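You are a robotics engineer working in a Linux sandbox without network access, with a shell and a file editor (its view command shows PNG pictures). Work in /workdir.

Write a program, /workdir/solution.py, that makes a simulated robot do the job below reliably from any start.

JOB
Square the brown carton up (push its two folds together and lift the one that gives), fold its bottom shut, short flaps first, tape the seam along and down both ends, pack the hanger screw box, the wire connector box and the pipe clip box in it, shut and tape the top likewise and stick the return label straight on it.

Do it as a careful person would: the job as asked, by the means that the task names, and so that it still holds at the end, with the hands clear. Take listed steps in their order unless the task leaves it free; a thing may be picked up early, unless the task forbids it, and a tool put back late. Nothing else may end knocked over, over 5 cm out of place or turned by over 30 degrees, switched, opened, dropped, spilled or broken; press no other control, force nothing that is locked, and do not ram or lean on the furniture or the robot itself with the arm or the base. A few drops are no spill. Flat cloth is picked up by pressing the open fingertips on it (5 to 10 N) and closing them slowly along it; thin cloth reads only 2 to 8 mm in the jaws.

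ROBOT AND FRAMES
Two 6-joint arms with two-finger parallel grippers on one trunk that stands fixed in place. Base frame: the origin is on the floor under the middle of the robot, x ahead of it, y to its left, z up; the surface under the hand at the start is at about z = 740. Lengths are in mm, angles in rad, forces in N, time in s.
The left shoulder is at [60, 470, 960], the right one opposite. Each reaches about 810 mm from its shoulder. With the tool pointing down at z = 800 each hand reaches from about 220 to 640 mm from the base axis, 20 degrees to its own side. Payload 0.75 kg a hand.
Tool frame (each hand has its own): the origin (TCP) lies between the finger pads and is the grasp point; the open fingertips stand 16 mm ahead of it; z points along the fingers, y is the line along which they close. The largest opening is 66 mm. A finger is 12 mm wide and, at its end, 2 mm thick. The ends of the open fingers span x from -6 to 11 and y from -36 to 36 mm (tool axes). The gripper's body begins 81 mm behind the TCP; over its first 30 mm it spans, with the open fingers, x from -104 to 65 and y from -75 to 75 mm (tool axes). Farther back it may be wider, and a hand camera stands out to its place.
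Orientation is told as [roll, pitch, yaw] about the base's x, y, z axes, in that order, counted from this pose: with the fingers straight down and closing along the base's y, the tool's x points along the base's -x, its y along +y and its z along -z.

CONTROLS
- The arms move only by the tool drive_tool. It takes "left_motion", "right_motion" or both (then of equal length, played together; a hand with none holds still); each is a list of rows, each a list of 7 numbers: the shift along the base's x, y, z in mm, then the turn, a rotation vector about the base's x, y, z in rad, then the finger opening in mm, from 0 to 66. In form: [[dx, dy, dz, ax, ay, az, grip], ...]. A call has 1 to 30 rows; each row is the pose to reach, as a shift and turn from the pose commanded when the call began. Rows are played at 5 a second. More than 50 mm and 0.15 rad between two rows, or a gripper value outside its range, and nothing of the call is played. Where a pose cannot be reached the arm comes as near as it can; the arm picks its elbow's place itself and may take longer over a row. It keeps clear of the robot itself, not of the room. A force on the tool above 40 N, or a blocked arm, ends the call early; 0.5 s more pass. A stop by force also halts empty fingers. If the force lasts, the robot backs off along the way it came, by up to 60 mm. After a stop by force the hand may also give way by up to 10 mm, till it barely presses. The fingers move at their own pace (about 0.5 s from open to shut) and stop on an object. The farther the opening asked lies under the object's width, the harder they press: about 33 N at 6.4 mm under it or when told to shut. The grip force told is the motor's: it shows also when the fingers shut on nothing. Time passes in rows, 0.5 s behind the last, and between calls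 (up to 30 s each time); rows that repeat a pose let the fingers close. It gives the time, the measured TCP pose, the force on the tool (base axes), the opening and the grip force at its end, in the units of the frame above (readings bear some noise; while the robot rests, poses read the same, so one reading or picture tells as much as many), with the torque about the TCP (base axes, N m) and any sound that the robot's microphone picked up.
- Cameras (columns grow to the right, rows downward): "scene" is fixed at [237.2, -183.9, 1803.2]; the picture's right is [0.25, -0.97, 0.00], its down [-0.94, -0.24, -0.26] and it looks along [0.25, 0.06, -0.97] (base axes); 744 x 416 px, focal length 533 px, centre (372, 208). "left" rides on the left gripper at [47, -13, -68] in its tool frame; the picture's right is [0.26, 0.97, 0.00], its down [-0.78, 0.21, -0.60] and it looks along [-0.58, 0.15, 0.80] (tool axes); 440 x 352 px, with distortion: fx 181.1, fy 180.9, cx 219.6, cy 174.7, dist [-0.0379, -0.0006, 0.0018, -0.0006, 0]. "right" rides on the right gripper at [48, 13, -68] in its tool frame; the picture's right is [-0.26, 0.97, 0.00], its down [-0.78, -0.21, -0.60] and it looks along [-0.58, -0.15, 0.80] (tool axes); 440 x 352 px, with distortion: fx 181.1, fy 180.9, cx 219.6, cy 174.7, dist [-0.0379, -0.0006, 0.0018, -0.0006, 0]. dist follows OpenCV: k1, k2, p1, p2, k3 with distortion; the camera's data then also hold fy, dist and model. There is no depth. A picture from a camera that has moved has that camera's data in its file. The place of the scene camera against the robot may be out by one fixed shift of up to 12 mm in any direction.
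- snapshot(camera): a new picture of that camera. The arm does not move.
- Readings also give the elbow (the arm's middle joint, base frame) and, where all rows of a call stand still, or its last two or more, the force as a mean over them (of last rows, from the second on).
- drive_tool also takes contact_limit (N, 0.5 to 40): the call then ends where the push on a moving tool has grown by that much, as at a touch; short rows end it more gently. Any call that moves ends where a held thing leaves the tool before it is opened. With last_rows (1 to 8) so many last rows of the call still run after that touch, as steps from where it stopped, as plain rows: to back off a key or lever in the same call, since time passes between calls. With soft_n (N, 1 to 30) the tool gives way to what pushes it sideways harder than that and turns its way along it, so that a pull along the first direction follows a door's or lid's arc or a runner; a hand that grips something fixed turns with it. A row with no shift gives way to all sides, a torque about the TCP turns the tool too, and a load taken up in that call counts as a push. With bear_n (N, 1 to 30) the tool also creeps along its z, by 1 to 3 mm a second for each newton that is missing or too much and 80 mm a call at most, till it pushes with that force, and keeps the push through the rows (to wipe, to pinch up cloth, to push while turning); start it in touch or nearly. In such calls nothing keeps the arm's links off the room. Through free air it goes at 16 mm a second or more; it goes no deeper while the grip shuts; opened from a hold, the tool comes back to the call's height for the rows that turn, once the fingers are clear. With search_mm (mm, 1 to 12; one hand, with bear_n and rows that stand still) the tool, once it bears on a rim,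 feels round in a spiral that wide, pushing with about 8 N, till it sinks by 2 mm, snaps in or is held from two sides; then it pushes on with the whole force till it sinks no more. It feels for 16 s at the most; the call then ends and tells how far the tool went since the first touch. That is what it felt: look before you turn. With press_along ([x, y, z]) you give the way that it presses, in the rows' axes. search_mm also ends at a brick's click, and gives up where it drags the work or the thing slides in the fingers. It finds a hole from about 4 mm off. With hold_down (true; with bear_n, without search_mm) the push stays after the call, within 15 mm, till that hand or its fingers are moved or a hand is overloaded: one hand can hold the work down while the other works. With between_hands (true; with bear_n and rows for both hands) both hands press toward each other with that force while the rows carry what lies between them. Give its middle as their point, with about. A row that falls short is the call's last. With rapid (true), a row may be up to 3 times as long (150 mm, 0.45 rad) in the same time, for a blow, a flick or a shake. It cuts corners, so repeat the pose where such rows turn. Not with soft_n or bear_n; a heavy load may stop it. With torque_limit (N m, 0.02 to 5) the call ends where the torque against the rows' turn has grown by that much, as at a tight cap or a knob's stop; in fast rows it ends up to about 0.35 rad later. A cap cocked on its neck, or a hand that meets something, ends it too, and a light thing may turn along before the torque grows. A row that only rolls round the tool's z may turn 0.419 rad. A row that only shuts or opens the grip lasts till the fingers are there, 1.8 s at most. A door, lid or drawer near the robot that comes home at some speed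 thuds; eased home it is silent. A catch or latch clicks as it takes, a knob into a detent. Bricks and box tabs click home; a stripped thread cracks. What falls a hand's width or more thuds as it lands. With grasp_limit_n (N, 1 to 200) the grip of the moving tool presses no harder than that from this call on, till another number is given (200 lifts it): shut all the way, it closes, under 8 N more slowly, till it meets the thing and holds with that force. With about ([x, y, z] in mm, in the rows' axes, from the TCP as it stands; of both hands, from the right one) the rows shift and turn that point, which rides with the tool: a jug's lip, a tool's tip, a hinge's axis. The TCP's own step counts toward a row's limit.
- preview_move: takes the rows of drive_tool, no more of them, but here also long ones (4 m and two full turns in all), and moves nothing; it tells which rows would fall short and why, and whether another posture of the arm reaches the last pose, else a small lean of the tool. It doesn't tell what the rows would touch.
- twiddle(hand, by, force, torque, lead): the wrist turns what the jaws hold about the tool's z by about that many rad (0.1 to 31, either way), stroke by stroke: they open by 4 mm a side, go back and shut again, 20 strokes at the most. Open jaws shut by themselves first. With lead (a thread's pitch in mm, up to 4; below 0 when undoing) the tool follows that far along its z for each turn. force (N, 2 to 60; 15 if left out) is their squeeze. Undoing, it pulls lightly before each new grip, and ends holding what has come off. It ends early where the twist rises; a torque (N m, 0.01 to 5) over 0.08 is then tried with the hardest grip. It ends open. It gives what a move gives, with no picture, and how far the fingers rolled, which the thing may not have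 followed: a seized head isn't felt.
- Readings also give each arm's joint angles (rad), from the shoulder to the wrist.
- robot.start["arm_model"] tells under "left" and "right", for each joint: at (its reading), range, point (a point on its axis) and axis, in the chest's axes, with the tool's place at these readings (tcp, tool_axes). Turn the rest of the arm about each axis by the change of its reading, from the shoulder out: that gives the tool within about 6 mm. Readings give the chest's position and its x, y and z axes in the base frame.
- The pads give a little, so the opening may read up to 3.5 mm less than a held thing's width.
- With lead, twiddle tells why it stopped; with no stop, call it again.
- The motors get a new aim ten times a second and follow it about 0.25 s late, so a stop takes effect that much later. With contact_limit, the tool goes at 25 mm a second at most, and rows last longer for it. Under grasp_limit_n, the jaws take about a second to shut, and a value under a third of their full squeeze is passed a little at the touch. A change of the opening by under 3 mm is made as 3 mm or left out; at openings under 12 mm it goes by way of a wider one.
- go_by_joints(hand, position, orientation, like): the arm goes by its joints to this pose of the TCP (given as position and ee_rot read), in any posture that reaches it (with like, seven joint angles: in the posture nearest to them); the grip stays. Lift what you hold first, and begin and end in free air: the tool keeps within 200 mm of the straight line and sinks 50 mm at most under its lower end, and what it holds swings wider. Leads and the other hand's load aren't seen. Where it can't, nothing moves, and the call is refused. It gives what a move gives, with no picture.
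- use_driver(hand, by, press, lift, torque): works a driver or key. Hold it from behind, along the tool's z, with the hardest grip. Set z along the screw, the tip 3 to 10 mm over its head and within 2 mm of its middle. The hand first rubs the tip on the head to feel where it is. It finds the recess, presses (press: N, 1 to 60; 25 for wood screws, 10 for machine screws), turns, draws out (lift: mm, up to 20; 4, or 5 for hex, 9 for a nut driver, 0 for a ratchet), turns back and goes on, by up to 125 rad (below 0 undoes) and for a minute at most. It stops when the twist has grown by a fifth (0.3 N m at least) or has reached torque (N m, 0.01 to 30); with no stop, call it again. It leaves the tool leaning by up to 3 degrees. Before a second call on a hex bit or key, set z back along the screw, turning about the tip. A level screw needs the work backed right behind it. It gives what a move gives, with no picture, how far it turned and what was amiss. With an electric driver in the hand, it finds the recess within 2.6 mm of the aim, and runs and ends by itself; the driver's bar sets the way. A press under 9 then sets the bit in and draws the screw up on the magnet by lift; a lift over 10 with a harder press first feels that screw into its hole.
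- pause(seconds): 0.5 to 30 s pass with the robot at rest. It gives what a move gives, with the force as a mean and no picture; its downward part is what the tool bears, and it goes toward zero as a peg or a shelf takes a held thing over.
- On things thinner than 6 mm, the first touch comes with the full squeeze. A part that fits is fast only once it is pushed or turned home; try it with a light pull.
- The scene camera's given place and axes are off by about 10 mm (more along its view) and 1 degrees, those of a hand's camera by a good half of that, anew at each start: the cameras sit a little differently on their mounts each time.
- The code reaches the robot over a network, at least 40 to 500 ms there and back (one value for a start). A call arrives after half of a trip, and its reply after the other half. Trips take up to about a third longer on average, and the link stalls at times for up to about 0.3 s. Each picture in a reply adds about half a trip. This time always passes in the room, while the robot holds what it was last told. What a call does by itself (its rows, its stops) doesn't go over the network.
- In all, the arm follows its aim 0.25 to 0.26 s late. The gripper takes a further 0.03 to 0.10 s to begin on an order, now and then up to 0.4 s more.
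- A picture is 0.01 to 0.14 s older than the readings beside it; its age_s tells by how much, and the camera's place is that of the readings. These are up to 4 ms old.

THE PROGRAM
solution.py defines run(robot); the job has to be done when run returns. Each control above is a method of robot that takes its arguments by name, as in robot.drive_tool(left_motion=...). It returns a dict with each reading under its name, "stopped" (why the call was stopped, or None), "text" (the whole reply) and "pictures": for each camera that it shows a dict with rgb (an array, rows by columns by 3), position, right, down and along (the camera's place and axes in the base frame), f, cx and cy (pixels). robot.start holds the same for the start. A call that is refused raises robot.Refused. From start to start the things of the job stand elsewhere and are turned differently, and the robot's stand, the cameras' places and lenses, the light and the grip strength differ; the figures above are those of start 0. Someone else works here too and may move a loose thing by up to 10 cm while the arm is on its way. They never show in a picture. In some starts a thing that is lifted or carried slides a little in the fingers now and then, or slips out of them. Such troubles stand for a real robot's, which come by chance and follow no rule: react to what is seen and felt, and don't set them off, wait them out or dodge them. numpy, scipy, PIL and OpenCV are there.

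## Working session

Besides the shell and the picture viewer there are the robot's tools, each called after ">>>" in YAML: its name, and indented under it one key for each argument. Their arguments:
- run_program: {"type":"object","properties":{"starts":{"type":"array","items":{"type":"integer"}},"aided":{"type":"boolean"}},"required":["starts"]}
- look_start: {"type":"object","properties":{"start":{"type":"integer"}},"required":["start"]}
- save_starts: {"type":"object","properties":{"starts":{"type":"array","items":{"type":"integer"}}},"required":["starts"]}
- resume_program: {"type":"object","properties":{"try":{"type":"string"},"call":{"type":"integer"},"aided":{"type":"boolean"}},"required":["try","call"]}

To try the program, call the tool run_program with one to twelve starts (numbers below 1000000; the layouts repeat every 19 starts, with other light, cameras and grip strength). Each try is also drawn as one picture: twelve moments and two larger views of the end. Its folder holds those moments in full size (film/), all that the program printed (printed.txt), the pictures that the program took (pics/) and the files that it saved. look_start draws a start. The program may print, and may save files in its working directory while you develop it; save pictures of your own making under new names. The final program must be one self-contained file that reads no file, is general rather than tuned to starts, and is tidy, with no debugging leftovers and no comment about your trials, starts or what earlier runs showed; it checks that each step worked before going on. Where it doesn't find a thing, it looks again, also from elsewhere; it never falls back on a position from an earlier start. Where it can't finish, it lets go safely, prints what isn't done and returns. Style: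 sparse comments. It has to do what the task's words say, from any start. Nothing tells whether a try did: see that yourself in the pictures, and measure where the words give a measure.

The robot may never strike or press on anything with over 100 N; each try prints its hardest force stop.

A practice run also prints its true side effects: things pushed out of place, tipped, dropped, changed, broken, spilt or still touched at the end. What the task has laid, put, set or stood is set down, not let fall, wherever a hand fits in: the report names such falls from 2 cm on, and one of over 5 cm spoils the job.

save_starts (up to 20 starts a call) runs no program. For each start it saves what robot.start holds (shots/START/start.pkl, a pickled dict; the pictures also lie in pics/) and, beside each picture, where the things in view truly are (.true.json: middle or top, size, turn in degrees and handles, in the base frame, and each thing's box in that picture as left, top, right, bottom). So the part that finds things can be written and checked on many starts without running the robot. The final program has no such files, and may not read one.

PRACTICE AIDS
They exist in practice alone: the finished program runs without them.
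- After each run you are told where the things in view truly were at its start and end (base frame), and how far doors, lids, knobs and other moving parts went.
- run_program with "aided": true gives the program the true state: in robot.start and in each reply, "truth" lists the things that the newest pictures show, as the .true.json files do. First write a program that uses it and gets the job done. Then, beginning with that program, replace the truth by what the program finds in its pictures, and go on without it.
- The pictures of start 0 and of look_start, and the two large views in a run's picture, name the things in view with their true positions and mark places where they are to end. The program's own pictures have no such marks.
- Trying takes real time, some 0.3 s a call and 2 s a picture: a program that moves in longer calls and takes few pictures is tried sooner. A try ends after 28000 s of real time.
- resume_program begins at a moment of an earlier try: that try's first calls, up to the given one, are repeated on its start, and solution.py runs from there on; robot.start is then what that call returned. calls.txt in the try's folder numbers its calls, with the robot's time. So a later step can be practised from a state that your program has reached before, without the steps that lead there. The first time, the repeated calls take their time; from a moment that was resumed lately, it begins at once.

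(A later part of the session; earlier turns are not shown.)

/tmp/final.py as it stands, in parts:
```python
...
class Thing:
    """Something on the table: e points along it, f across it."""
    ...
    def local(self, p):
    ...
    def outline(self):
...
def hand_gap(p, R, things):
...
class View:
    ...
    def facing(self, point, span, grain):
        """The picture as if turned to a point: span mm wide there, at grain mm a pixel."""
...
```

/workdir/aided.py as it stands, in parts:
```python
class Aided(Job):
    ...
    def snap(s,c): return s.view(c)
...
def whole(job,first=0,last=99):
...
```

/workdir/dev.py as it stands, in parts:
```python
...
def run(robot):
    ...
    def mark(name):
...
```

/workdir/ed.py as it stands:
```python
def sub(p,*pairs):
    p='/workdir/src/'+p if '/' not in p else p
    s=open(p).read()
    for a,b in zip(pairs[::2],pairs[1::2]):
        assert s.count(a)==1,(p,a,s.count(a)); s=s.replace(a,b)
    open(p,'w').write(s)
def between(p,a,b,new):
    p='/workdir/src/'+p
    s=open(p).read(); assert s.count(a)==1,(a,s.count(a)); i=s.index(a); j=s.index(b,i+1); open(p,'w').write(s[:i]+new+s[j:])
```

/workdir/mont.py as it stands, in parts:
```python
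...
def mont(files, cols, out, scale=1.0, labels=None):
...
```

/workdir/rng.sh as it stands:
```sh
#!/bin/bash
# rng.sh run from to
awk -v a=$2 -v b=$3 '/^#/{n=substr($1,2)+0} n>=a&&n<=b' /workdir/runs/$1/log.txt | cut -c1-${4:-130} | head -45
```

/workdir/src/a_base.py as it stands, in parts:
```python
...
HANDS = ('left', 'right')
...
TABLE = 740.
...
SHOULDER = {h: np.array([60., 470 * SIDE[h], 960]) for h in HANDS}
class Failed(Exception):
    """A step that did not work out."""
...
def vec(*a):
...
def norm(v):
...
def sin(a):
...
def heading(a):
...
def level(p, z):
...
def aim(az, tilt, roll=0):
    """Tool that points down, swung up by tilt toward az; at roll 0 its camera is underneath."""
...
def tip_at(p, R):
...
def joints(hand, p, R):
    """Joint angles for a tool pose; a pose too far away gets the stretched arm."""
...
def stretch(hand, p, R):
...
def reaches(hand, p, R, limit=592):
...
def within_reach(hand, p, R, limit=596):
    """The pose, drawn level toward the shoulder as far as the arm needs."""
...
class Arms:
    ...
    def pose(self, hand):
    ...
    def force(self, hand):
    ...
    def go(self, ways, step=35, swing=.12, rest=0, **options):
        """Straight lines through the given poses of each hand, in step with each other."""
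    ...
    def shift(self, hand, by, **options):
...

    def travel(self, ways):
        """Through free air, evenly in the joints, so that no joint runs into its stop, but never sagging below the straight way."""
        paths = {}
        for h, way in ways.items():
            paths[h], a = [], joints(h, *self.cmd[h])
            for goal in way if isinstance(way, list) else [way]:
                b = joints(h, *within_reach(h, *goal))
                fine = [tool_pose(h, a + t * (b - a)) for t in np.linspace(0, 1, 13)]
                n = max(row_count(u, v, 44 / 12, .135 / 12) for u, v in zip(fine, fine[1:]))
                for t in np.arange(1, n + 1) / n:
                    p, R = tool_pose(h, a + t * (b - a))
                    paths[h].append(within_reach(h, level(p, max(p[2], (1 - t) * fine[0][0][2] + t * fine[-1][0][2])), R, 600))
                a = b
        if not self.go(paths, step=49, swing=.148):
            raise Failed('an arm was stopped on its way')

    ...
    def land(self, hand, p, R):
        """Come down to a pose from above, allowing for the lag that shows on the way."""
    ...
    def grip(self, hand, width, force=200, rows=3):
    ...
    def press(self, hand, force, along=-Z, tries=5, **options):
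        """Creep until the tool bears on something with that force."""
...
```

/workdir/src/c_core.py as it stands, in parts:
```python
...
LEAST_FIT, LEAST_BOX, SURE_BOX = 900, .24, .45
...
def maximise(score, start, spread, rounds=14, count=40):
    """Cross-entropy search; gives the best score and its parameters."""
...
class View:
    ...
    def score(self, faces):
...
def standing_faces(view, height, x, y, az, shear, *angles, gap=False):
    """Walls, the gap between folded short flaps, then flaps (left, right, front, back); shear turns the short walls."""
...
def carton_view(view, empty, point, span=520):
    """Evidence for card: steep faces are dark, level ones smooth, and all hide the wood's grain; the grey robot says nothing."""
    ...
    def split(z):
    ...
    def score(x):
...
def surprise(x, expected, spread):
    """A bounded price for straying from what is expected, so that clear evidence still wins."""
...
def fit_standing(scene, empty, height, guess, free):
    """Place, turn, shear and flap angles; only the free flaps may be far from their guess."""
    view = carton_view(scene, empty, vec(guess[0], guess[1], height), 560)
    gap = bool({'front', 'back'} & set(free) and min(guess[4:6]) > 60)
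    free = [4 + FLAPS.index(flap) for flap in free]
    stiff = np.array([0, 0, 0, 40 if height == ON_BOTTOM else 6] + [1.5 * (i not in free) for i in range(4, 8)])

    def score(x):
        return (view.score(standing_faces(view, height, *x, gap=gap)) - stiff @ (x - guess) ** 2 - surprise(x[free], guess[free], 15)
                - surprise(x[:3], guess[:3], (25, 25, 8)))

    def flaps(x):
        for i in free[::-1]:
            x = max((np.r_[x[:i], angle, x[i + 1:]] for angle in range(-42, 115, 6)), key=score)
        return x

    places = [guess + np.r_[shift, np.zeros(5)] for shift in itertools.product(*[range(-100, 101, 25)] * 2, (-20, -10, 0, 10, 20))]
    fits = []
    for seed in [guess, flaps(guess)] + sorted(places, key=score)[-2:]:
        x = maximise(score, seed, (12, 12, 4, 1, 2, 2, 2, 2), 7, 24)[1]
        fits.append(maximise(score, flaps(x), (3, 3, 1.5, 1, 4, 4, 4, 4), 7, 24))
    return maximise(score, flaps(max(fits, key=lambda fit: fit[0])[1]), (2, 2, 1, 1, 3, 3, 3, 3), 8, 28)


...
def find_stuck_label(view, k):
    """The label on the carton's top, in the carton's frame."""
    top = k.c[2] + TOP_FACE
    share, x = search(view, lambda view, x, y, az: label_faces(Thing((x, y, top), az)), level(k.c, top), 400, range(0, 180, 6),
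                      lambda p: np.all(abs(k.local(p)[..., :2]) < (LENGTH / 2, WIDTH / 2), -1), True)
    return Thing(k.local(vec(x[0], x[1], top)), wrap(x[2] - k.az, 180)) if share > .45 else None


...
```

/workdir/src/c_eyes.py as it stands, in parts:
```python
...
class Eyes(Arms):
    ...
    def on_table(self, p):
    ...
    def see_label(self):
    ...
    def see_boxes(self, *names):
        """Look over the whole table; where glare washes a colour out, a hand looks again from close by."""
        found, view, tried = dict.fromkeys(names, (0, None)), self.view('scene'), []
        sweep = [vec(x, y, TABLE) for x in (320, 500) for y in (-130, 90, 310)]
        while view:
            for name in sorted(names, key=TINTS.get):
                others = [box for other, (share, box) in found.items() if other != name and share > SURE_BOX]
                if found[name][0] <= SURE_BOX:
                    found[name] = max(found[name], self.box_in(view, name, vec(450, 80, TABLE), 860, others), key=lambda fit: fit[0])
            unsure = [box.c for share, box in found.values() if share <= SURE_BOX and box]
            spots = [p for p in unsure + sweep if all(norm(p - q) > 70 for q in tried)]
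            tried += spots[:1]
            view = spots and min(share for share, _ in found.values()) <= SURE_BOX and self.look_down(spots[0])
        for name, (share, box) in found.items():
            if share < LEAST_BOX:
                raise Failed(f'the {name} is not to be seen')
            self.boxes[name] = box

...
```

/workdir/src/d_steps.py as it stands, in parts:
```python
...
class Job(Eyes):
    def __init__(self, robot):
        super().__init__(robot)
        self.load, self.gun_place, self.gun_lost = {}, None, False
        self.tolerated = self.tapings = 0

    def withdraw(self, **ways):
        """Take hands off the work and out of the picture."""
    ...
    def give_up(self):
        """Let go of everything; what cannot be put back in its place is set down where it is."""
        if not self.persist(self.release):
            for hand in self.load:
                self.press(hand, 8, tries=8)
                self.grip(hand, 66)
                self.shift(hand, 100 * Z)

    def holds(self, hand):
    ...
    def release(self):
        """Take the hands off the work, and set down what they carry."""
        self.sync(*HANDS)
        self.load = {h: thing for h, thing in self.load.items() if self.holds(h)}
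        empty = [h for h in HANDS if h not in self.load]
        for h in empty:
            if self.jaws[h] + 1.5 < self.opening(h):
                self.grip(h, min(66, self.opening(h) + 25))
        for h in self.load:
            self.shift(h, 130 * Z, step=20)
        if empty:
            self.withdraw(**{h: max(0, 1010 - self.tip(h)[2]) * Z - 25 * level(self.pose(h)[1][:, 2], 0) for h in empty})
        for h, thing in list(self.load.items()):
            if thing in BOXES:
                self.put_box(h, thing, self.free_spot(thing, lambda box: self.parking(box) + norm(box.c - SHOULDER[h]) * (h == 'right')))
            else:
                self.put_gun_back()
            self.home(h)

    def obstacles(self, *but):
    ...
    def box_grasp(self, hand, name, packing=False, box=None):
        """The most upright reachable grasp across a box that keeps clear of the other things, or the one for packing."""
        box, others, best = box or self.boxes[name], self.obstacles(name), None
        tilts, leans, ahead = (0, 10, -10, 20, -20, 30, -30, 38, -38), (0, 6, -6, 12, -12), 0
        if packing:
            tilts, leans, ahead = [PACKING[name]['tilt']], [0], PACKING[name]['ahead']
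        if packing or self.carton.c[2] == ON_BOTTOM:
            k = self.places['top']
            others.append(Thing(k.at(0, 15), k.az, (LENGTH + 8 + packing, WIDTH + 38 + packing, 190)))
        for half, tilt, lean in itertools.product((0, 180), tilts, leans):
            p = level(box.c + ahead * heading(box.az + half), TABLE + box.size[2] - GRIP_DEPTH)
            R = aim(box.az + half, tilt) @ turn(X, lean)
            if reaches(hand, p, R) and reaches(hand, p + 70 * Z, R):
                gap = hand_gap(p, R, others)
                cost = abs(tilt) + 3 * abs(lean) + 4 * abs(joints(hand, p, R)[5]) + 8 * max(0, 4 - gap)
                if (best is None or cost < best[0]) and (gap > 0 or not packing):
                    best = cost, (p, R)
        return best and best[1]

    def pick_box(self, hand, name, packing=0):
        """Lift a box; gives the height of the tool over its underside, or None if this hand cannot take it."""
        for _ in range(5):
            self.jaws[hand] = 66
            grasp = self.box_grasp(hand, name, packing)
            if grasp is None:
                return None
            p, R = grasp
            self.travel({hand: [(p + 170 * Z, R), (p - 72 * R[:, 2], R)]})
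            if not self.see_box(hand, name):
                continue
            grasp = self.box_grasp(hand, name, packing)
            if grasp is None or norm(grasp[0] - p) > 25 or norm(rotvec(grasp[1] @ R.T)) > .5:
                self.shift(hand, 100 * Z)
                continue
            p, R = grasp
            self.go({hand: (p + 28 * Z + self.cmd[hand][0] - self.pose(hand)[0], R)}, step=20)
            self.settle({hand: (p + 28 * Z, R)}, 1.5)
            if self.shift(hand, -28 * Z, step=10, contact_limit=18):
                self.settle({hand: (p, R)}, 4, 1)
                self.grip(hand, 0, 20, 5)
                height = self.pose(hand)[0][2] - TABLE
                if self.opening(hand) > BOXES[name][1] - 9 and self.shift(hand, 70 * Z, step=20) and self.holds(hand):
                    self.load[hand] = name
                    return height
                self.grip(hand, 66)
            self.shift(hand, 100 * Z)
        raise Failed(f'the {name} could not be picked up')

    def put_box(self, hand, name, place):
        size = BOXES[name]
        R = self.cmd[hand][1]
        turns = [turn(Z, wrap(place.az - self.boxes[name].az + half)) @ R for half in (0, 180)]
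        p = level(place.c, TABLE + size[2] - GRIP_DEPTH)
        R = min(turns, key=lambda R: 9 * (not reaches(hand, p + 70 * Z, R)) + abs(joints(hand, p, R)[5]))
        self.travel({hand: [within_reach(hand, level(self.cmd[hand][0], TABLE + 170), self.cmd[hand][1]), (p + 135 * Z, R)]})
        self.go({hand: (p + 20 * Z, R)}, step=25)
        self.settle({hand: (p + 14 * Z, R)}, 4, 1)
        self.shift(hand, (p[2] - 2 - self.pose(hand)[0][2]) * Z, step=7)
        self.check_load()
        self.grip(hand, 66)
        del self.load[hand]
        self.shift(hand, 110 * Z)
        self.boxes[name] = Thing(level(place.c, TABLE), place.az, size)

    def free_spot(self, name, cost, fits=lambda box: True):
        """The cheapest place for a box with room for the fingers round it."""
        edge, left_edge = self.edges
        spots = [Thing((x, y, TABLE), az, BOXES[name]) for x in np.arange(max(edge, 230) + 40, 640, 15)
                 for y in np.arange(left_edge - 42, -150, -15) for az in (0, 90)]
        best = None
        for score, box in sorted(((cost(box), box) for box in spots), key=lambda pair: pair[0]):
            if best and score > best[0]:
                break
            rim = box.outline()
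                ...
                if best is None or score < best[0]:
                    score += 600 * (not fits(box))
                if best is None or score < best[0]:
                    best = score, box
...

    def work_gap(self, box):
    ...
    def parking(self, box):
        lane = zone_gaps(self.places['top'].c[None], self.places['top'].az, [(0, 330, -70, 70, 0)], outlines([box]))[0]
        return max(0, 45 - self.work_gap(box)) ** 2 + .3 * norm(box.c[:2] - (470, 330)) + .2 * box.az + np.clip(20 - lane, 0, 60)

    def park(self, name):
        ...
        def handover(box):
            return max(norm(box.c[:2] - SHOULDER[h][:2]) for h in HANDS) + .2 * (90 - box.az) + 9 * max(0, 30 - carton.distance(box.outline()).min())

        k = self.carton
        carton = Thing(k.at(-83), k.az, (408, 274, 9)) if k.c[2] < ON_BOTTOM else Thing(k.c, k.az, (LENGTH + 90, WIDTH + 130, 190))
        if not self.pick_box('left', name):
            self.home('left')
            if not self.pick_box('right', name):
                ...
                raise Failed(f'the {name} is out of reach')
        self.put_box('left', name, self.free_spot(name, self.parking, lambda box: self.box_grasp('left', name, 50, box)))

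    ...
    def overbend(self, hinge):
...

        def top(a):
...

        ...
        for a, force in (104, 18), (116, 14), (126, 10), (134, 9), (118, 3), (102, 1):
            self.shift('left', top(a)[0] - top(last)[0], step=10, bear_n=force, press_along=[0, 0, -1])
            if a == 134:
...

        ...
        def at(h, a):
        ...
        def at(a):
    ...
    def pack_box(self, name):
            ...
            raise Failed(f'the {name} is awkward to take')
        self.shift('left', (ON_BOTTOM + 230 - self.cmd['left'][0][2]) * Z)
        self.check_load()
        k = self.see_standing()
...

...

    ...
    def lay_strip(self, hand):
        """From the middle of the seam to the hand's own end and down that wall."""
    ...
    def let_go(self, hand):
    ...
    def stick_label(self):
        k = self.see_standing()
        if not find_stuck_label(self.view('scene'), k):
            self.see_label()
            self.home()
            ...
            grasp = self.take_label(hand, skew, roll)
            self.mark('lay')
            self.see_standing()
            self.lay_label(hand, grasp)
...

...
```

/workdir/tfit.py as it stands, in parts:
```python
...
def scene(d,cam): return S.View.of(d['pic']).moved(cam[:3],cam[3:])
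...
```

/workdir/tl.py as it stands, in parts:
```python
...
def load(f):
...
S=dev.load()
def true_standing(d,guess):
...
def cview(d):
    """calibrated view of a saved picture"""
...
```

```bash
cd /workdir && ls runs/107_start4/p | grep png | sed 's/.png//' | awk -F_ '$1>248&&$1<350' | tr '\n' ' '; echo;  ls runs/107_start1/p | grep png | sed 's/.png//' | awk -F_ '$1>222' | tr '\n' ' '; ./rng.sh 107_start4 330 336 100; ./rng.sh 107_start1 353 380 90 | cut -c1-75 | head -30
```

```text
0252_scene 0254_right 0262_right 0263_scene 0264_scene 0267_scene 0269_scene 0292_right 0293_scene 0303_left 0304_scene 0305_scene 0314_left 0315_scene 0316_right 0328_right 0329_scene 0339_right 0341_right 0343_right 0345_right 
0226_scene 0245_scene 0250_scene 0270_scene 0275_scene 0297_scene 0299_right 0301_right 0309_right 0310_scene 0311_scene 0314_scene 0316_scene 0340_right 0341_scene 0351_left 0352_scene 0353_scene 0361_scene 0363_scene 0378_left 0379_scene 0380_right 0392_right 0393_scene 0402_right 0404_scene 0410_scene #330 R(533,-797,1084) lag(1,3,15) F(0,0,-0) g22
#331 R(534,-795,1010) lag(3,-1,11) F(0,-1,0) g22
#332 R(534,-795,1009) lag(2,-1,11) F(0,-1,1) g22
#333 R(484,-796,967) lag(-80,-1,-142) F(2,-1,1) g0 !!stopped in row 7 (right hand): the held thing l
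#334 R(412,-800,814) lag(1,-2,-10) F(0,-1,4) g0
#335 R(402,-800,792) lag(-1,-1,-10) F(1,-1,3) g0
#336 R(402,-800,791) lag(-1,-0,-9) F(-1,-0,3) g56
#354 R(289,-51,1013) lag(5,6,9) F(-6,-8,-2) g66
#355 R(282,-22,983) lag(2,5,10) F(-6,-8,-0) g66
#356 R(288,-15,963) lag(-1,1,3) F(1,0,5) g66
#357 R(289,-17,957) lag(-6,-0,3) F(9,8,4) g66
#358 R(292,-17,948) lag(-9,-1,11) F(3,-0,15) g66 bear12
#359 R(292,-17,948) lag(-9,-1,0) F(3,0,14) g66 bear12
#360 L(207,249,1104) lag(-5,-7,17) F(-0,1,1) g22
   ((-12, 150, 18), []) est (-2,1,126)  g22
   held share 0.48 [ 23.1 -32.1  -1.5  -3.8]
#362 L(209,244,1081) lag(-4,-8,13) F(1,0,-1) g22
   ((-12, 100, 18), []) est (-12,0,103)  g22
   held share 0.52 [ 23.5 -30.   -4.7  -2.7]
off [-10.4  -0.5  23.8] [ 77.2  35.7 200.5]
#364 L(208,243,1048) lag(-3,-6,10) F(-1,-0,3) g22
   ((-12, 60, 18), []) est (-16,-2,71)  g22
#365 L(207,242,1043) lag(-2,-4,6) F(1,1,3) g22
   ((-12, 50, 18), []) est (-18,-5,67)  g22
#366 L(206,243,1040) lag(-1,-6,-1) F(3,-3,3) g22 {'left hand out of reach, 
   ((-12, 40, 18), []) est (-17,-5,63)  g22
#367 L(206,243,1039) lag(-1,-6,-11) F(2,-2,4) g22 {'left hand out of reach,
   ((-12, 30, 18), []) est (-16,-5,62)  g22
#368 L(206,243,1038) lag(-0,-6,-20) F(2,-1,2) g22 {'left hand out of reach,
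   ((-12, 20, 18), []) est (-16,-5,61)  g22
#369 L(206,244,1037) lag(-0,-6,-29) F(0,-0,4) g22 {'left hand out of reach,
   ((-12, 10, 18), []) est (-15,-4,60)  g22
Trouble: the tape does not take.

#370 L(208,247,1149) lag(-2,-3,20) F(0,3,-11) g22
#371 R(286,-35,988) lag(10,1,34) F(-1,1,-7) g66
#372 R(284,-470,1078) lag(4,-1,12) F(8,-0,4) g66
```

```bash
cd /workdir && python3 - <<'E'
from tl import *
out=[];lab=[]
for a,c in ('107_start4/0269',None),('107_start4/0305',None),('107_start4/0329',(500,-740,800)),('107_start4/0339',0),('107_start1/0226',(500,-450,800)),('107_start1/0245',None),('107_start1/0250',None),('107_start1/0363',None):
    d=load(a); v=cview(d)
    z=v.rgb[:,44:396] if c==0 else v.facing(d['carton'][0] if c is None else S.vec(*c),480 if c is None else 700,1.5 if c is None else 2.19).rgb
    out.append(cv2.resize(z[...,::-1],(320,320))); lab.append(a)
    print(a,d['carton'][0],round(d['carton'][1]),[(n,t['centre'],t.get('yaw'),t.get('tilt')) for n,t in d['T'].items() if 'gun' in n])
mont(out,4,'v/a.png',1,lab)
E
grep edges runs/107_start1/log.txt | cut -c1-150;  grep '  standing\|excess' runs/107_start1/log.txt | cut -c1-110 | sed -n 3,22p
```

```text
107_start4/0269 [402.  -54.9 875. ] 92 [('red tape gun', [398.0, -158.0, 1076.0], 88.0, 89)]
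107_start4/0305 [402.  -54.9 875. ] 92 [('red tape gun', [299.0, 202.0, 1116.0], 177.0, 66)]
107_start4/0329 [398.9 -31.8 875. ] 91 [('red tape gun', [256.0, -112.0, 1120.0], -89.0, 97)]
107_start4/0339 [398.9 -31.8 875. ] 91 [('red tape gun', [565.0, -751.0, 789.0], -56.0, 90)]
107_start1/0226 [406.  -52.8 875. ] 92 [('red tape gun', [526.0, -631.0, 769.0], 31.0, 0)]
107_start1/0245 [407.8 -33.5 875. ] 93 []
107_start1/0250 [408.5 -41.1 875. ] 93 [('red tape gun', [526.0, -631.0, 769.0], 31.0, 0)]
107_start1/0363 [258.   74.5 875. ] 106 [('red tape gun', [236.0, 179.0, 1075.0], -75.0, 90)]
  edges (276,452) carton (454,-156,744) 76 label (611,91,815) 14 gun (551,-558,740) 1 ['(337,88)', '(508,236)', '(495,110)']
  standing (403,-59,875) 89 moved (-3,0) err (-2,4,1) l0/0 r0/0 f0/1 b0 [90.2]
  standing (404,-60,875) 90 moved (1,-1) err (-1,3,1) l*-2/0 r*0/0 f0/1 b0 [90.2]
excess 0.5 (395,-60,875) 90
  standing (397,-57,875) 90 moved (-6,3) err (-4,2,0) l*90 r*99/93 f0/1 b0 [89.6]
  standing (396,-52,875) 90 moved (-1,5) err (-3,2,-3) l90/93 r99/93 f0/1 b90/90 [87.7]
  standing (406,-53,875) 92 moved (10,-1) err (-2,1,0) l90/93 r99/94 f*91/90 b*90/90 [88.2]
  standing (408,-33,875) 93 moved (2,19) err ? l90 r99 f*56 b*54 []
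excess 17.1 (395,-60,875) 90
  standing (409,-41,875) 93 moved (1,-8) err (-1,-5,0) l90/95 r99/94 f*91/90 b*61/90 [89.4]
  standing (407,-28,875) 93 moved (-2,13) err ? l90 r99 f*56 b*55 [89.3]
excess 18.6 (395,-60,875) 90
  standing (408,-38,875) 92 moved (2,-9) err (-0,-7,-1) l90/93 r99/94 f*91/90 b*64/90 [88.4]
  standing (406,-21,875) 93 moved (-2,17) err ? l90 r99 f*54 b*55 [88.2]
excess 53.0 (395,-60,875) 90
  standing (451,-25,875) 89 moved (45,-4) err (-1,-0,0) l90/93 r99/93 f*88/89 b*107/90 [89.2]
  standing (452,-24,875) 89 moved (2,1) err (-2,0,1) l90/93 r99/93 f88/89 b107/89 [89.2]
  standing (258,75,875) 106 moved (-194,98) err (13,12,16) l90 r99/92 f*89/89 b*88/90 [89.8]
  standing (252,60,875) 90 moved (-6,-14) err (24,2,-0) l90/92 r99 f*93 b*93/90 [89.8]
excess 22581.2 (395,-60,875) 90
  standing (251,59,875) 91 moved (-1,-1) err (23,1,1) l90/92 r99 f*92 b*93/89 [89.8]
```

View /workdir/v/a.png

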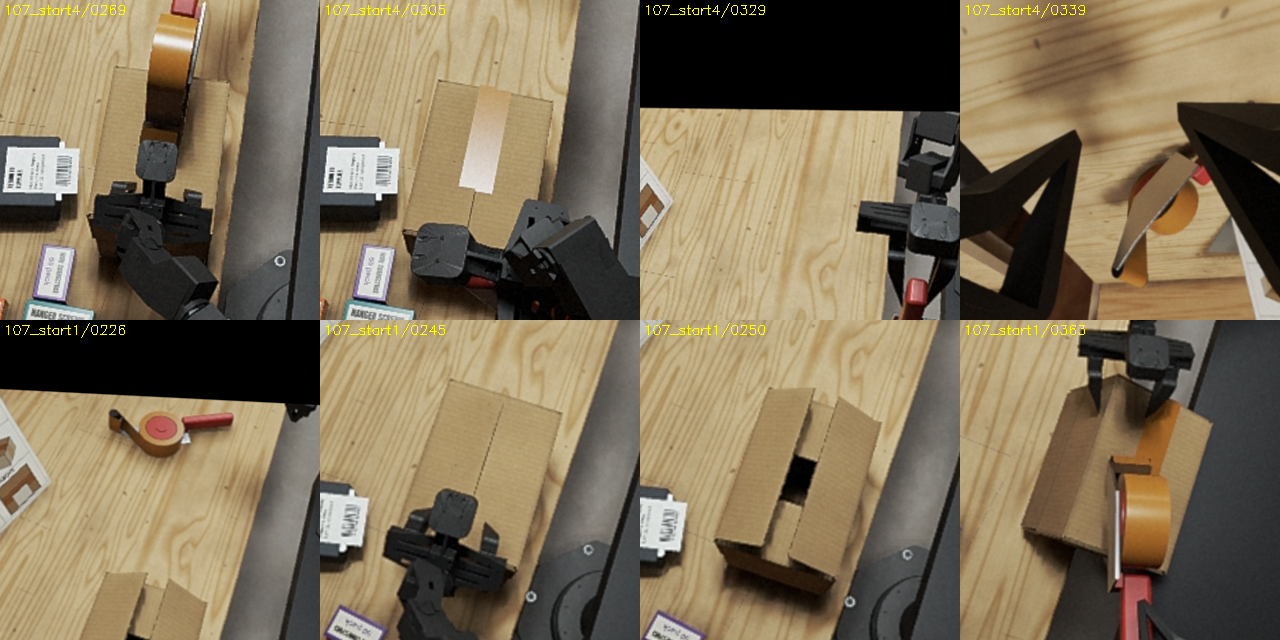

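```bash
cd /workdir && ./rng.sh 107_start1 326 353 125 | grep -v '^   ((' | sed 's/ F(/F(/' | cut -c1-95; python3 - <<'E'
from tl import *
out=[];lab=[]
for a in '107_start1/0316','107_start1/0340','107_start1/0341','107_start1/0352':
    d=load(a); v=cview(d)
    z=v.rgb[:,44:396] if d['cam']!='scene' else v.facing(S.vec(380,0,875),700,2.19).rgb
    out.append(cv2.resize(z[...,::-1],(320,320))); lab.append(a)
mont(out,4,'v/a.png',1,lab)
E
```

```text
#326 R(434,-412,974) lag(4,-3,9)F(-8,5,-1) g22 {'heard': 'rip'}
#327 R(436,-402,974) lag(3,3,5)F(2,-3,-1) g22
#328 R(441,-399,974) lag(-0,9,6)F(-0,-6,0) g22
#329 R(439,-394,969) lag(-3,13,10)F(5,-9,-5) g22 {'heard': 'rip'}
#330 R(436,-388,966) lag(-5,16,14)F(9,-12,-11) g23
#331 R(432,-386,944) lag(-6,18,5)F(2,-8,2) g23
#332 R(441,-214,1132) lag(-12,22,11)F(-7,-14,-5) g23
#333 R(430,-303,1280) lag(-4,-3,10)F(-10,-4,-19) g23 {'heard': 'snap'}
== pass1 @call 333 pics 49 clock 615 real 1085 cpu 51
#334 L(438,153,1005) lag(-6,-4,27)F(6,-3,-4) g66
#335 L(275,97,1174) lag(-6,-1,18)F(6,-5,2) g66 R(273,-117,1257) lag(-2,-0,8) F(-9,-10,-19) g22 
#336 R(274,-113,1227) lag(-7,-5,16)F(11,13,9) g22
#337 R(270,-117,1234) lag(-7,-6,17)F(8,10,5) g22
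#338 R(269,-118,1235) lag(-6,-5,16)F(10,11,8) g22
#339 R(269,-118,1235) lag(-6,-5,16)F(6,6,1) g22
   held share 0.56 [30.6 15.9 -1.9 -5.7]
#342 L(270,-55,1184) lag(-3,-6,21)F(-4,9,-3) g66
#343 L(273,-63,1184) lag(-5,-6,20)F(-6,10,-2) g66
#344 L(270,-109,1176) lag(-4,-6,20)F(-6,11,-3) g66
#345 L(270,-110,1176) lag(-4,-5,20)F(-7,11,1) g22
#346 R(267,-119,1239) lag(-4,-4,13)F(2,1,-0) g66
#347 R(269,-231,1286) lag(-7,-5,9)F(-0,2,-7) g66
#348 L(324,218,1175) lag(-8,-1,18)F(10,-10,4) g22 R(291,-467,1088) lag(-1,-2,3) F(7,-0,5) g66
#349 L(323,221,1175) lag(-6,-1,20)F(7,-6,1) g22
#350 L(323,222,1175) lag(-6,-2,20)F(2,-2,1) g22
   held share 0.75 [ 20.9 -37.4  -1.2  -2.2]
== strip2 @call 352 pics 53 clock 648 real 1153 cpu 52
  standing (258,75,875) 106 moved (-194,98) err (13,12,16) l90 r99/92 f*89/89 b*88/90 [89.8]
```

View /workdir/v/a.png

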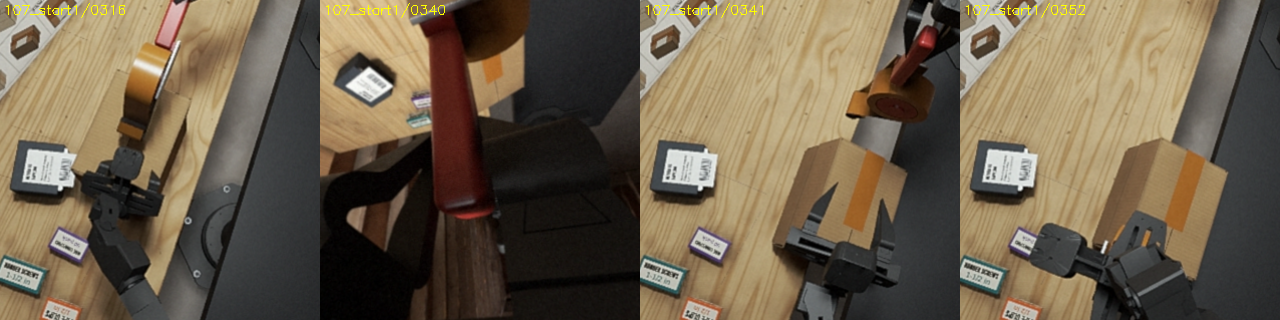

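```bash
cd /workdir && cat > /tmp/e4.py <<'E'
import sys; sys.path.insert(0,'/workdir')
from ed import *
sub('a_base.py',"""    def travel(self, ways):""",'''    def lift(self, hand, height):
        """Up, and in from full stretch, where the elbow's friction would read as a great force."""
        p, R = self.cmd[hand]
        return self.go({hand: within_reach(hand, p + height * Z, R, 562)}, step=20)

    def travel(self, ways):''')
sub('d_steps.py',
"            self.shift(h, 130 * Z, step=20)\n        if empty:","            self.lift(h, 130)\n        if empty:",
"""                cost = abs(tilt) + 3 * abs(lean) + 4 * abs(joints(hand, p, R)[5]) + 8 * max(0, 4 - gap)
                if (best is None or cost < best[0]) and (gap > 0 or not packing):
""","""                cost = (abs(tilt) + 3 * abs(lean) + 4 * abs(joints(hand, p, R)[5]) + 8 * max(0, 4 - gap)
                        + max(0, stretch(hand, p, R) - 560))
                if (best is None or cost < best[0]) and gap > (0 if packing else -2):
""",
"self.travel({hand: [(p + 170 * Z, R), (p - 72 * R[:, 2], R)]})","self.travel({hand: [within_reach(hand, p + 170 * Z, R, 575), (p - 72 * R[:, 2], R)]})",
"and self.shift(hand, 70 * Z, step=20) and self.holds(hand):\n                    self.load[hand] = name\n","and self.lift(hand, 80) and self.holds(hand):\n                    self.load[hand] = name\n",
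"""                self.grip(hand, 66)
            self.shift(hand, 100 * Z)
        raise Failed(f'the {name} could not""","""                if self.holds(hand):
                    self.go({hand: (p, R)}, step=10)
                self.grip(hand, 66)
            self.lift(hand, 100)
        raise Failed(f'the {name} could not""",
"""        R = min(turns, key=lambda R: 9 * (not reaches(hand, p + 70 * Z, R)) + abs(joints(hand, p, R)[5]))
        self.travel({hand: [within_reach(hand, level(self.cmd[hand][0], TABLE + 170), self.cmd[hand][1]), (p + 135 * Z, R)]})
        self.go({hand: (p + 20 * Z, R)}, step=25)
""","""        R = min(turns, key=lambda R: 9 * (not reaches(hand, p, R)) + abs(joints(hand, p, R)[5]) + max(0, stretch(hand, p, R) - 555) / 10)
        self.travel({hand: [within_reach(hand, level(self.cmd[hand][0], TABLE + 190), self.cmd[hand][1], 562),
                            within_reach(hand, p + 150 * Z, R, 570)]})
        self.go({hand: [within_reach(hand, p + up * Z, R, 590) for up in (90, 20)]}, step=25)
""",
"""        self.shift(hand, 110 * Z)
        self.boxes[name] = Thing(""","""        self.shift(hand, 60 * Z)
        self.lift(hand, 60)
        self.boxes[name] = Thing(""",
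"def free_spot(self, name, cost, fits=lambda box: True):","def free_spot(self, name, cost, awkward=lambda box: 0):",
"score += 600 * (not fits(box))","score += awkward(box)",
"""        return max(0, 45 - self.work_gap(box)) ** 2 + .3 * norm(box.c[:2] - (470, 330)) + .2 * box.az + np.clip(20 - lane, 0, 60)
""","""        far = max(0, norm(box.c[:2] - SHOULDER['left'][:2]) - 550)
        return max(0, 45 - self.work_gap(box)) ** 2 + .3 * norm(box.c[:2] - (470, 330)) + .2 * box.az + np.clip(20 - lane, 0, 60) + 2 * far

    def footprint(self):
        k = self.carton
        return Thing(k.at(-83), k.az, (408, 274, 9)) if k.c[2] < ON_BOTTOM else Thing(k.c, k.az, (LENGTH + 8, WIDTH + 8, 190))

    def shove(self, name):
        \"\"\"Drag a hemmed-in box by its top to where the fingers fit round it.\"\"\"
        box, others = self.boxes[name], self.obstacles(name) + [self.footprint()]
        least = min(8, min(t.distance(box.outline()).min() for t in others) - 1)
        ways = sorted(itertools.product(range(30, 160, 20), range(0, 360, 15)), key=lambda way: way[0] * (1 + abs(sin(way[1]))))
        for (distance, az), hand in itertools.product(ways, HANDS):
            way = distance * heading(box.az + az)
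            places = [Thing(box.c + t * way, box.az, box.size) for t in (.3, .6, .8, 1)]
            rim = np.concatenate([place.outline() for place in places])
            if min(t.distance(rim).min() for t in others) < least or not self.on_table(places[-1].c - (60, -70, 0)):
                continue
            poses = [tip_at(box.at(z=box.size[2]), aim(box.az + side, tilt)) for tilt in (0, 15, 30, -15) for side in (90, -90)]
            poses = [(p, R) for p, R in poses if all(reaches(hand, q, R, 580) and hand_gap(q, R, others) > 3 for q in (p, p + way))]
            if poses and all(self.box_grasp(hand, name, box=place) for place in places[2:]):
                break
        else:
            raise Failed(f'the {name} is hemmed in')
        p, R = poses[0]
        self.jaws[hand] = 44
        self.travel({hand: (p + 130 * Z, R)})
        self.land(hand, p + 12 * Z, R)
        self.press(hand, 4)
        for _ in range(2):
            self.shift(hand, level(p + way - self.pose(hand)[0], 0), step=12, bear_n=6, press_along=[0, 0, -1])
        self.withdraw(**{hand: 110 * Z})
        self.see_boxes(name)
""",
"""        k = self.carton
        carton = Thing(k.at(-83), k.az, (408, 274, 9)) if k.c[2] < ON_BOTTOM else Thing(k.c, k.az, (LENGTH + 90, WIDTH + 130, 190))
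        if not self.pick_box('left', name):
""","""        def awkward(box):
            grasp = self.box_grasp('left', name, 50, box)
            return .5 * max(0, stretch('left', *grasp) - 560) ** 2 if grasp else 600

        carton = self.footprint()
        if not any(self.box_grasp(h, name) for h in HANDS):
            self.shove(name)
        if not self.pick_box('left', name):
""",
"9 * max(0, 30 - carton.distance(box.outline()).min())","9 * max(0, gap - carton.distance(box.outline()).min())",
"        carton = self.footprint()\n","        carton = self.footprint()\n        gap = 20 + carton.size[2] / 2.5\n",
"self.free_spot(name, self.parking, lambda box: self.box_grasp('left', name, 50, box)))","self.free_spot(name, self.parking, awkward))",
"        self.shift('left', (ON_BOTTOM + 230 - self.cmd['left'][0][2]) * Z)\n","        self.lift('left', ON_BOTTOM + 230 - self.cmd['left'][0][2])\n",
"self.shift('left', top(a)[0] - top(last)[0], step=10,","self.shift('left', (top(a)[0] - top(last)[0]) * (1 if a > last else (.5, .5, 1)), step=10,",
"        if not find_stuck_label(self.view('scene'), k):\n            self.see_label()","        if not (self.label_taken and find_stuck_label(self.view('scene'), k)):\n            self.see_label()",
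"            self.mark('lay')\n","            self.label_taken = True\n            self.mark('lay')\n",
"self.load, self.gun_place, self.gun_lost = {}, None, False","self.load, self.gun_place, self.gun_lost, self.label_taken = {}, None, False, False",
)
sub('c_core.py',"level(k.c, top), 400, range(0, 180, 6),\n                      lambda p: np.all(abs(k.local(p)[..., :2]) < (LENGTH / 2, WIDTH / 2), -1), True)",
"level(k.c, top), 400,\n                      k.az + np.arange(-30, 31, 6), lambda p: np.all(abs(k.local(p)[..., :2] - (0, LABEL_PLACE)) < (70, 30), -1), True)")
sub('c_eyes.py',"                others = [box for other, (share, box) in found.items() if other != name and share > SURE_BOX]\n",
"                others = [box for other, (share, box) in found.items() if other != name and share > SURE_BOX]\n                others += [box for other, box in self.boxes.items() if other not in names]\n")
E
python3 /tmp/e4.py; cat > tflap.py <<'E'
from tl import *
import sys
S.log=lambda *a:0
def one(f):
    d=load(f); v=cview(d); c,az=d['carton']; run=f.split('/p/')[0]; n=int(f.split('/p/')[1][:4])
    sts=sorted(glob.glob(run+'/st_*.pkl'),key=lambda s:int(s.split('st_')[-1].split('_')[0])); st=[s for s in sts if int(s.split('st_')[-1].split('_')[0])<=n][-1]
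    empty=pickle.load(open(st,'rb'))['empty']; k,ang=true_standing(d,S.Thing(c,az))
    g=S.vec(*c[:2],az,0,*d['flaps'].values())
    s1,x=S.fit_standing(v,empty,c[2],g,('front','back'))
    view=S.carton_view(v,empty,c,560); out=[]
    for fl in (90,90),(54,54),(90,54),(54,90):
        sc=lambda y:view.score(S.standing_faces(view,c[2],*y,0,*g[4:6],*fl,gap=True))
        out.append(max(S.maximise(sc,x[:3]+(dx,0,0),(6,4,2),8,20)[0] for dx in (-12,0,12)))
    return f"{run[5:]}/{n} z{c[2]:.0f} {d['who'][-4]:6.6} true {ang.get('front',np.nan):.0f} {ang.get('back',np.nan):.0f} guess {g[6]:.0f} {g[7]:.0f} fit {x[6]:.0f} {x[7]:.0f} | {out[0]:.0f} "+' '.join('%+.0f'%(o-out[0]) for o in out[1:])
if __name__=='__main__':
    fs=[]
    for f in sorted(glob.glob('runs/10[7]_*/p/*scene.pkl')):
        d=pickle.load(open(f,'rb'))
        if 'see_standing' in d['who'] and min(d['flaps']['front'],d['flaps']['back'])>45 and ('line_up' in d['who'] and 'slide' not in d['who'] and 'seal' in d['who'] or d['who'][-4] in('shut','tape') and d['step']!='tape'): fs.append(f)
    from multiprocessing import Pool
    with Pool(2) as p: r=p.map(one,fs)
    print(len(r)); print('\n'.join(l for l in r if max(float(t) for t in l.split()[-3:])>-350))
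E
time python3 tflap.py
```

```text
17
107_start1/226 z875 seal   true nan nan guess 91 90 fit 56 54 | 3020 +2108 +1259 +913
107_start1/250 z875 seal   true nan nan guess 91 61 fit 56 55 | 2764 +2070 +1242 +859
107_start1/275 z875 seal   true nan nan guess 91 64 fit 54 55 | 2694 +1883 +1175 +756
107_start13/625 z793 seal   true nan nan guess 90 84 fit 85 92 | 4305 -269 -53 -283
107_start13/699 z793 seal   true nan nan guess 90 90 fit 84 96 | 4402 -290 -119 -261
107_start13/773 z793 seal   true nan nan guess 84 96 fit 84 96 | 4054 -205 +144 -321
107_start4/350 z875 seal   true nan nan guess 91 52 fit 89 51 | 5858 -338 +66 -409
107_start4/371 z875 seal   true nan nan guess 90 52 fit 88 51 | 5964 -265 +121 -358
107_start4/392 z875 seal   true nan nan guess 95 52 fit 89 51 | 5994 -238 +143 -363
107_start4/414 z875 seal   true nan nan guess 88 51 fit 84 49 | 5925 -331 +93 -363
107_start5/638 z793 seal   true nan nan guess 90 93 fit 90 96 | 5186 -892 -253 -663
107_start6/636 z875 seal   true nan nan guess 91 92 fit 84 93 | 5458 -620 -56 -551
107_start6/769 z875 seal   true 90 nan guess 85 92 fit 83 94 | 5705 -712 -152 -565
107_start6/861 z875 seal   true 90 nan guess 83 94 fit 81 93 | 6195 -876 -321 -559
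real	0m20.200s
user	0m37.025s
sys	0m0.281s
```

```bash
cd /workdir && cat > /tmp/e5.py <<'E'
import sys; sys.path.insert(0,'/workdir')
from ed import *
sub('c_core.py',"""    free = [4 + FLAPS.index(flap) for flap in free]
""","""    free = [4 + FLAPS.index(flap) for flap in free]
    # A long flap that is half open looks much like a shut one, so it has to show clearly.
    likely, doubt = (90, 2) if gap else (guess[free], 1)
""","- surprise(x[free], guess[free], 15)\n","- doubt * surprise(x[free], likely, 15)\n")
sub('/workdir/tflap.py',"d['who'][-4] in('shut','tape') and d['step']!='tape'","d['who'][-3] in('shut','tape') and d['step']!='tape' and min(d['flaps']['front'],d['flaps']['back'])>80","{d['who'][-4]:6.6}","{d['who'][-3]:6.6}",">-350))",">-100))")
E
python3 /tmp/e5.py; python3 tflap.py
cat > cfg.py <<'E'
exec(open('/workdir/aided.py').read())
import os
def main(s):
    st=int(os.getcwd().split('start')[-1].split('/')[0].split('_')[0]) if 'start' in os.getcwd() else -1
    log('cwd',os.getcwd(),s.stepname,s.n)
    if s.stepname=='strip1':
        s.watch=1; s.lay_strip('right'); s.mark('pass1'); s.let_go('left'); s.withdraw(right=60*Z) if 0 else None; s.snap('scene')
    elif s.stepname.startswith('1'): whole(s,1,2)
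    else: whole(s,0,2)
E
grep -c . runs/107_start8/calls.txt; ls runs/107_start8/st_* runs/107_start14/st_* | cut -c1-60
```

```text
40
107_start1/226 z875 line_u true nan nan guess 91 90 fit 56 54 | 3038 +2125 +1254 +871
107_start1/250 z875 line_u true nan nan guess 91 61 fit 55 54 | 2757 +2062 +1240 +876
107_start1/275 z875 line_u true nan nan guess 91 64 fit 56 55 | 2718 +1849 +1153 +736
107_start13/266 z875 tape   true 90 90 guess 90 90 fit 89 87 | 3450 -200 +27 -211
107_start13/625 z793 line_u true nan nan guess 90 84 fit 86 92 | 4309 -291 -35 -251
107_start13/773 z793 line_u true nan nan guess 84 96 fit 91 92 | 4092 -254 +69 -346
107_start4/305 z875 tape   true 90 90 guess 90 89 fit 94 90 | 3597 -17 +146 -189
107_start4/350 z875 line_u true nan nan guess 91 52 fit 88 86 | 5839 -313 +101 -383
107_start4/371 z875 line_u true nan nan guess 90 52 fit 88 87 | 5933 -220 +142 -335
107_start4/392 z875 line_u true nan nan guess 95 52 fit 86 89 | 5987 -234 +166 -413
107_start4/414 z875 line_u true nan nan guess 88 51 fit 87 86 | 5922 -337 +63 -360
107_start6/636 z875 line_u true nan nan guess 91 92 fit 90 90 | 5481 -642 -70 -538
350
runs/107_start14/st_0_0.0_281_347.pkl
runs/107_start14/st_383_682.9_290_291.pkl
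runs/107_start14/st_59_102.2_294_300.pkl
runs/107_start8/st_0_0.0_285_383.pkl
runs/107_start8/st_350_566.4_291_290.pkl
```

>>> resume_program:
  try: "107_start13"
  call: 516
  aided: true

```text
start 13: the program ran to its end; ended at 1038 s after 42 calls; force stops 0; side effects: rt gun is still touched; picture: runs/108_start13/film.png
truly, at the start (base frame, mm): brown carton middle [450.0, -238.0, 742.0], turned -85.0 degrees; hanger screw box middle [342.0, 116.0, 760.0], turned 77.0 degrees; brown carton inside top [406.0, -242.0, 828.0], turned -85.0 degrees; wire connector box middle [474.0, 124.0, 760.0], turned 95.0 degrees; pipe clip box middle [354.0, -37.0, 758.0], turned 9.0 degrees; return label middle [605.0, 19.0, 815.0], turned -66.0 degrees; brown carton left bottom flap middle [357.0, -211.0, 749.0], turned to 0.0 degrees (shut 90.0, open 0.0); brown carton front bottom flap middle [357.0, -246.0, 742.0], turned to 0.0 degrees (shut 90.0, open 0.0); brown carton left wall middle [447.0, -203.0, 749.0], turned to 2.0 degrees (shut 90.0, open 0.0); brown carton back bottom flap middle [372.0, -415.0, 752.0], turned to 0.0 degrees (shut 90.0, open 0.0); brown carton left top flap middle [536.0, -195.0, 749.0], turned to 0.0 degrees (shut 90.0, open 0.0); brown carton front top flap middle [543.0, -229.0, 742.0], turned to 0.0 degrees (shut 90.0, open 0.0); brown carton back wall middle [465.0, -407.0, 752.0], turned to 178.0 degrees (shut 90.0, open 0.0); brown carton back top flap middle [559.0, -399.0, 752.0], turned to 0.0 degrees (shut 90.0, open 0.0); label feeder middle [628.0, 29.0, 777.0], turned -66.0 degrees
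truly, at the end (base frame, mm): brown carton middle [496.0, 6.0, 792.0], turned -91.0 degrees; hanger screw box middle [413.0, -41.0, 807.0], turned 89.0 degrees; brown carton inside top [409.0, 7.0, 748.0], turned -91.0 degrees; wire connector box middle [412.0, -69.0, 767.0], turned 90.0 degrees; pipe clip box middle [413.0, 14.0, 764.0], turned -90.0 degrees; return label middle [605.0, 19.0, 815.0], turned -66.0 degrees; brown carton left top flap middle [411.0, 84.0, 833.0], turned to 98.5 degrees (shut 90.0, open 0.0); red tape gun middle [382.0, -247.0, 1094.0], turned 77.0 degrees; brown carton left wall middle [410.0, 127.0, 792.0], turned to 88.9 degrees (shut 90.0, open 0.0); brown carton back top flap middle [365.0, 4.0, 843.0], turned to 90.3 degrees (shut 90.0, open 0.0); brown carton front top flap middle [453.0, 6.0, 843.0], turned to 90.3 degrees (shut 90.0, open 0.0); brown carton left bottom flap middle [411.0, 84.0, 745.0], turned to 89.7 degrees (shut 90.0, open 0.0); brown carton back wall middle [322.0, 5.0, 792.0], turned to 91.1 degrees (shut 90.0, open 0.0); brown carton back bottom flap middle [365.0, 4.0, 742.0], turned to 90.0 degrees (shut 90.0, open 0.0); brown carton front bottom flap middle [453.0, 6.0, 742.0], turned to 90.0 degrees (shut 90.0, open 0.0); brown carton right top flap middle [408.0, -73.0, 839.0], turned to 90.0 degrees (shut 90.0, open 0.0)
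truly, parts that move: brown carton left bottom flap turns from 90 (shut) to 0 (open) degrees: 0 at the start, 0 to 163.3 on the way, 89.7 at the end; brown carton front bottom flap turns from 90 (shut) to 0 (open) degrees: 0 at the start, 0 to 90.5 on the way, 90 at the end; brown carton left wall turns from 90 (shut) to 0 (open) degrees: 2 at the start, 2 to 135 on the way, 88.9 at the end; brown carton back bottom flap turns from 90 (shut) to 0 (open) degrees: 0 at the start, 0 to 90.4 on the way, 90 at the end; brown carton left top flap turns from 90 (shut) to 0 (open) degrees: 0 at the start, 0 to 162.7 on the way, 98.5 at the end; brown carton front top flap turns from 90 (shut) to 0 (open) degrees: 0 at the start, -40.3 to 90.3 on the way, 90.3 at the end; brown carton back wall turns from 90 (shut) to 0 (open) degrees: 178 at the start, 45 to 178 on the way, 91.1 at the end; brown carton back top flap turns from 90 (shut) to 0 (open) degrees: 0 at the start, -1.4 to 90.6 on the way, 90.3 at the end
```

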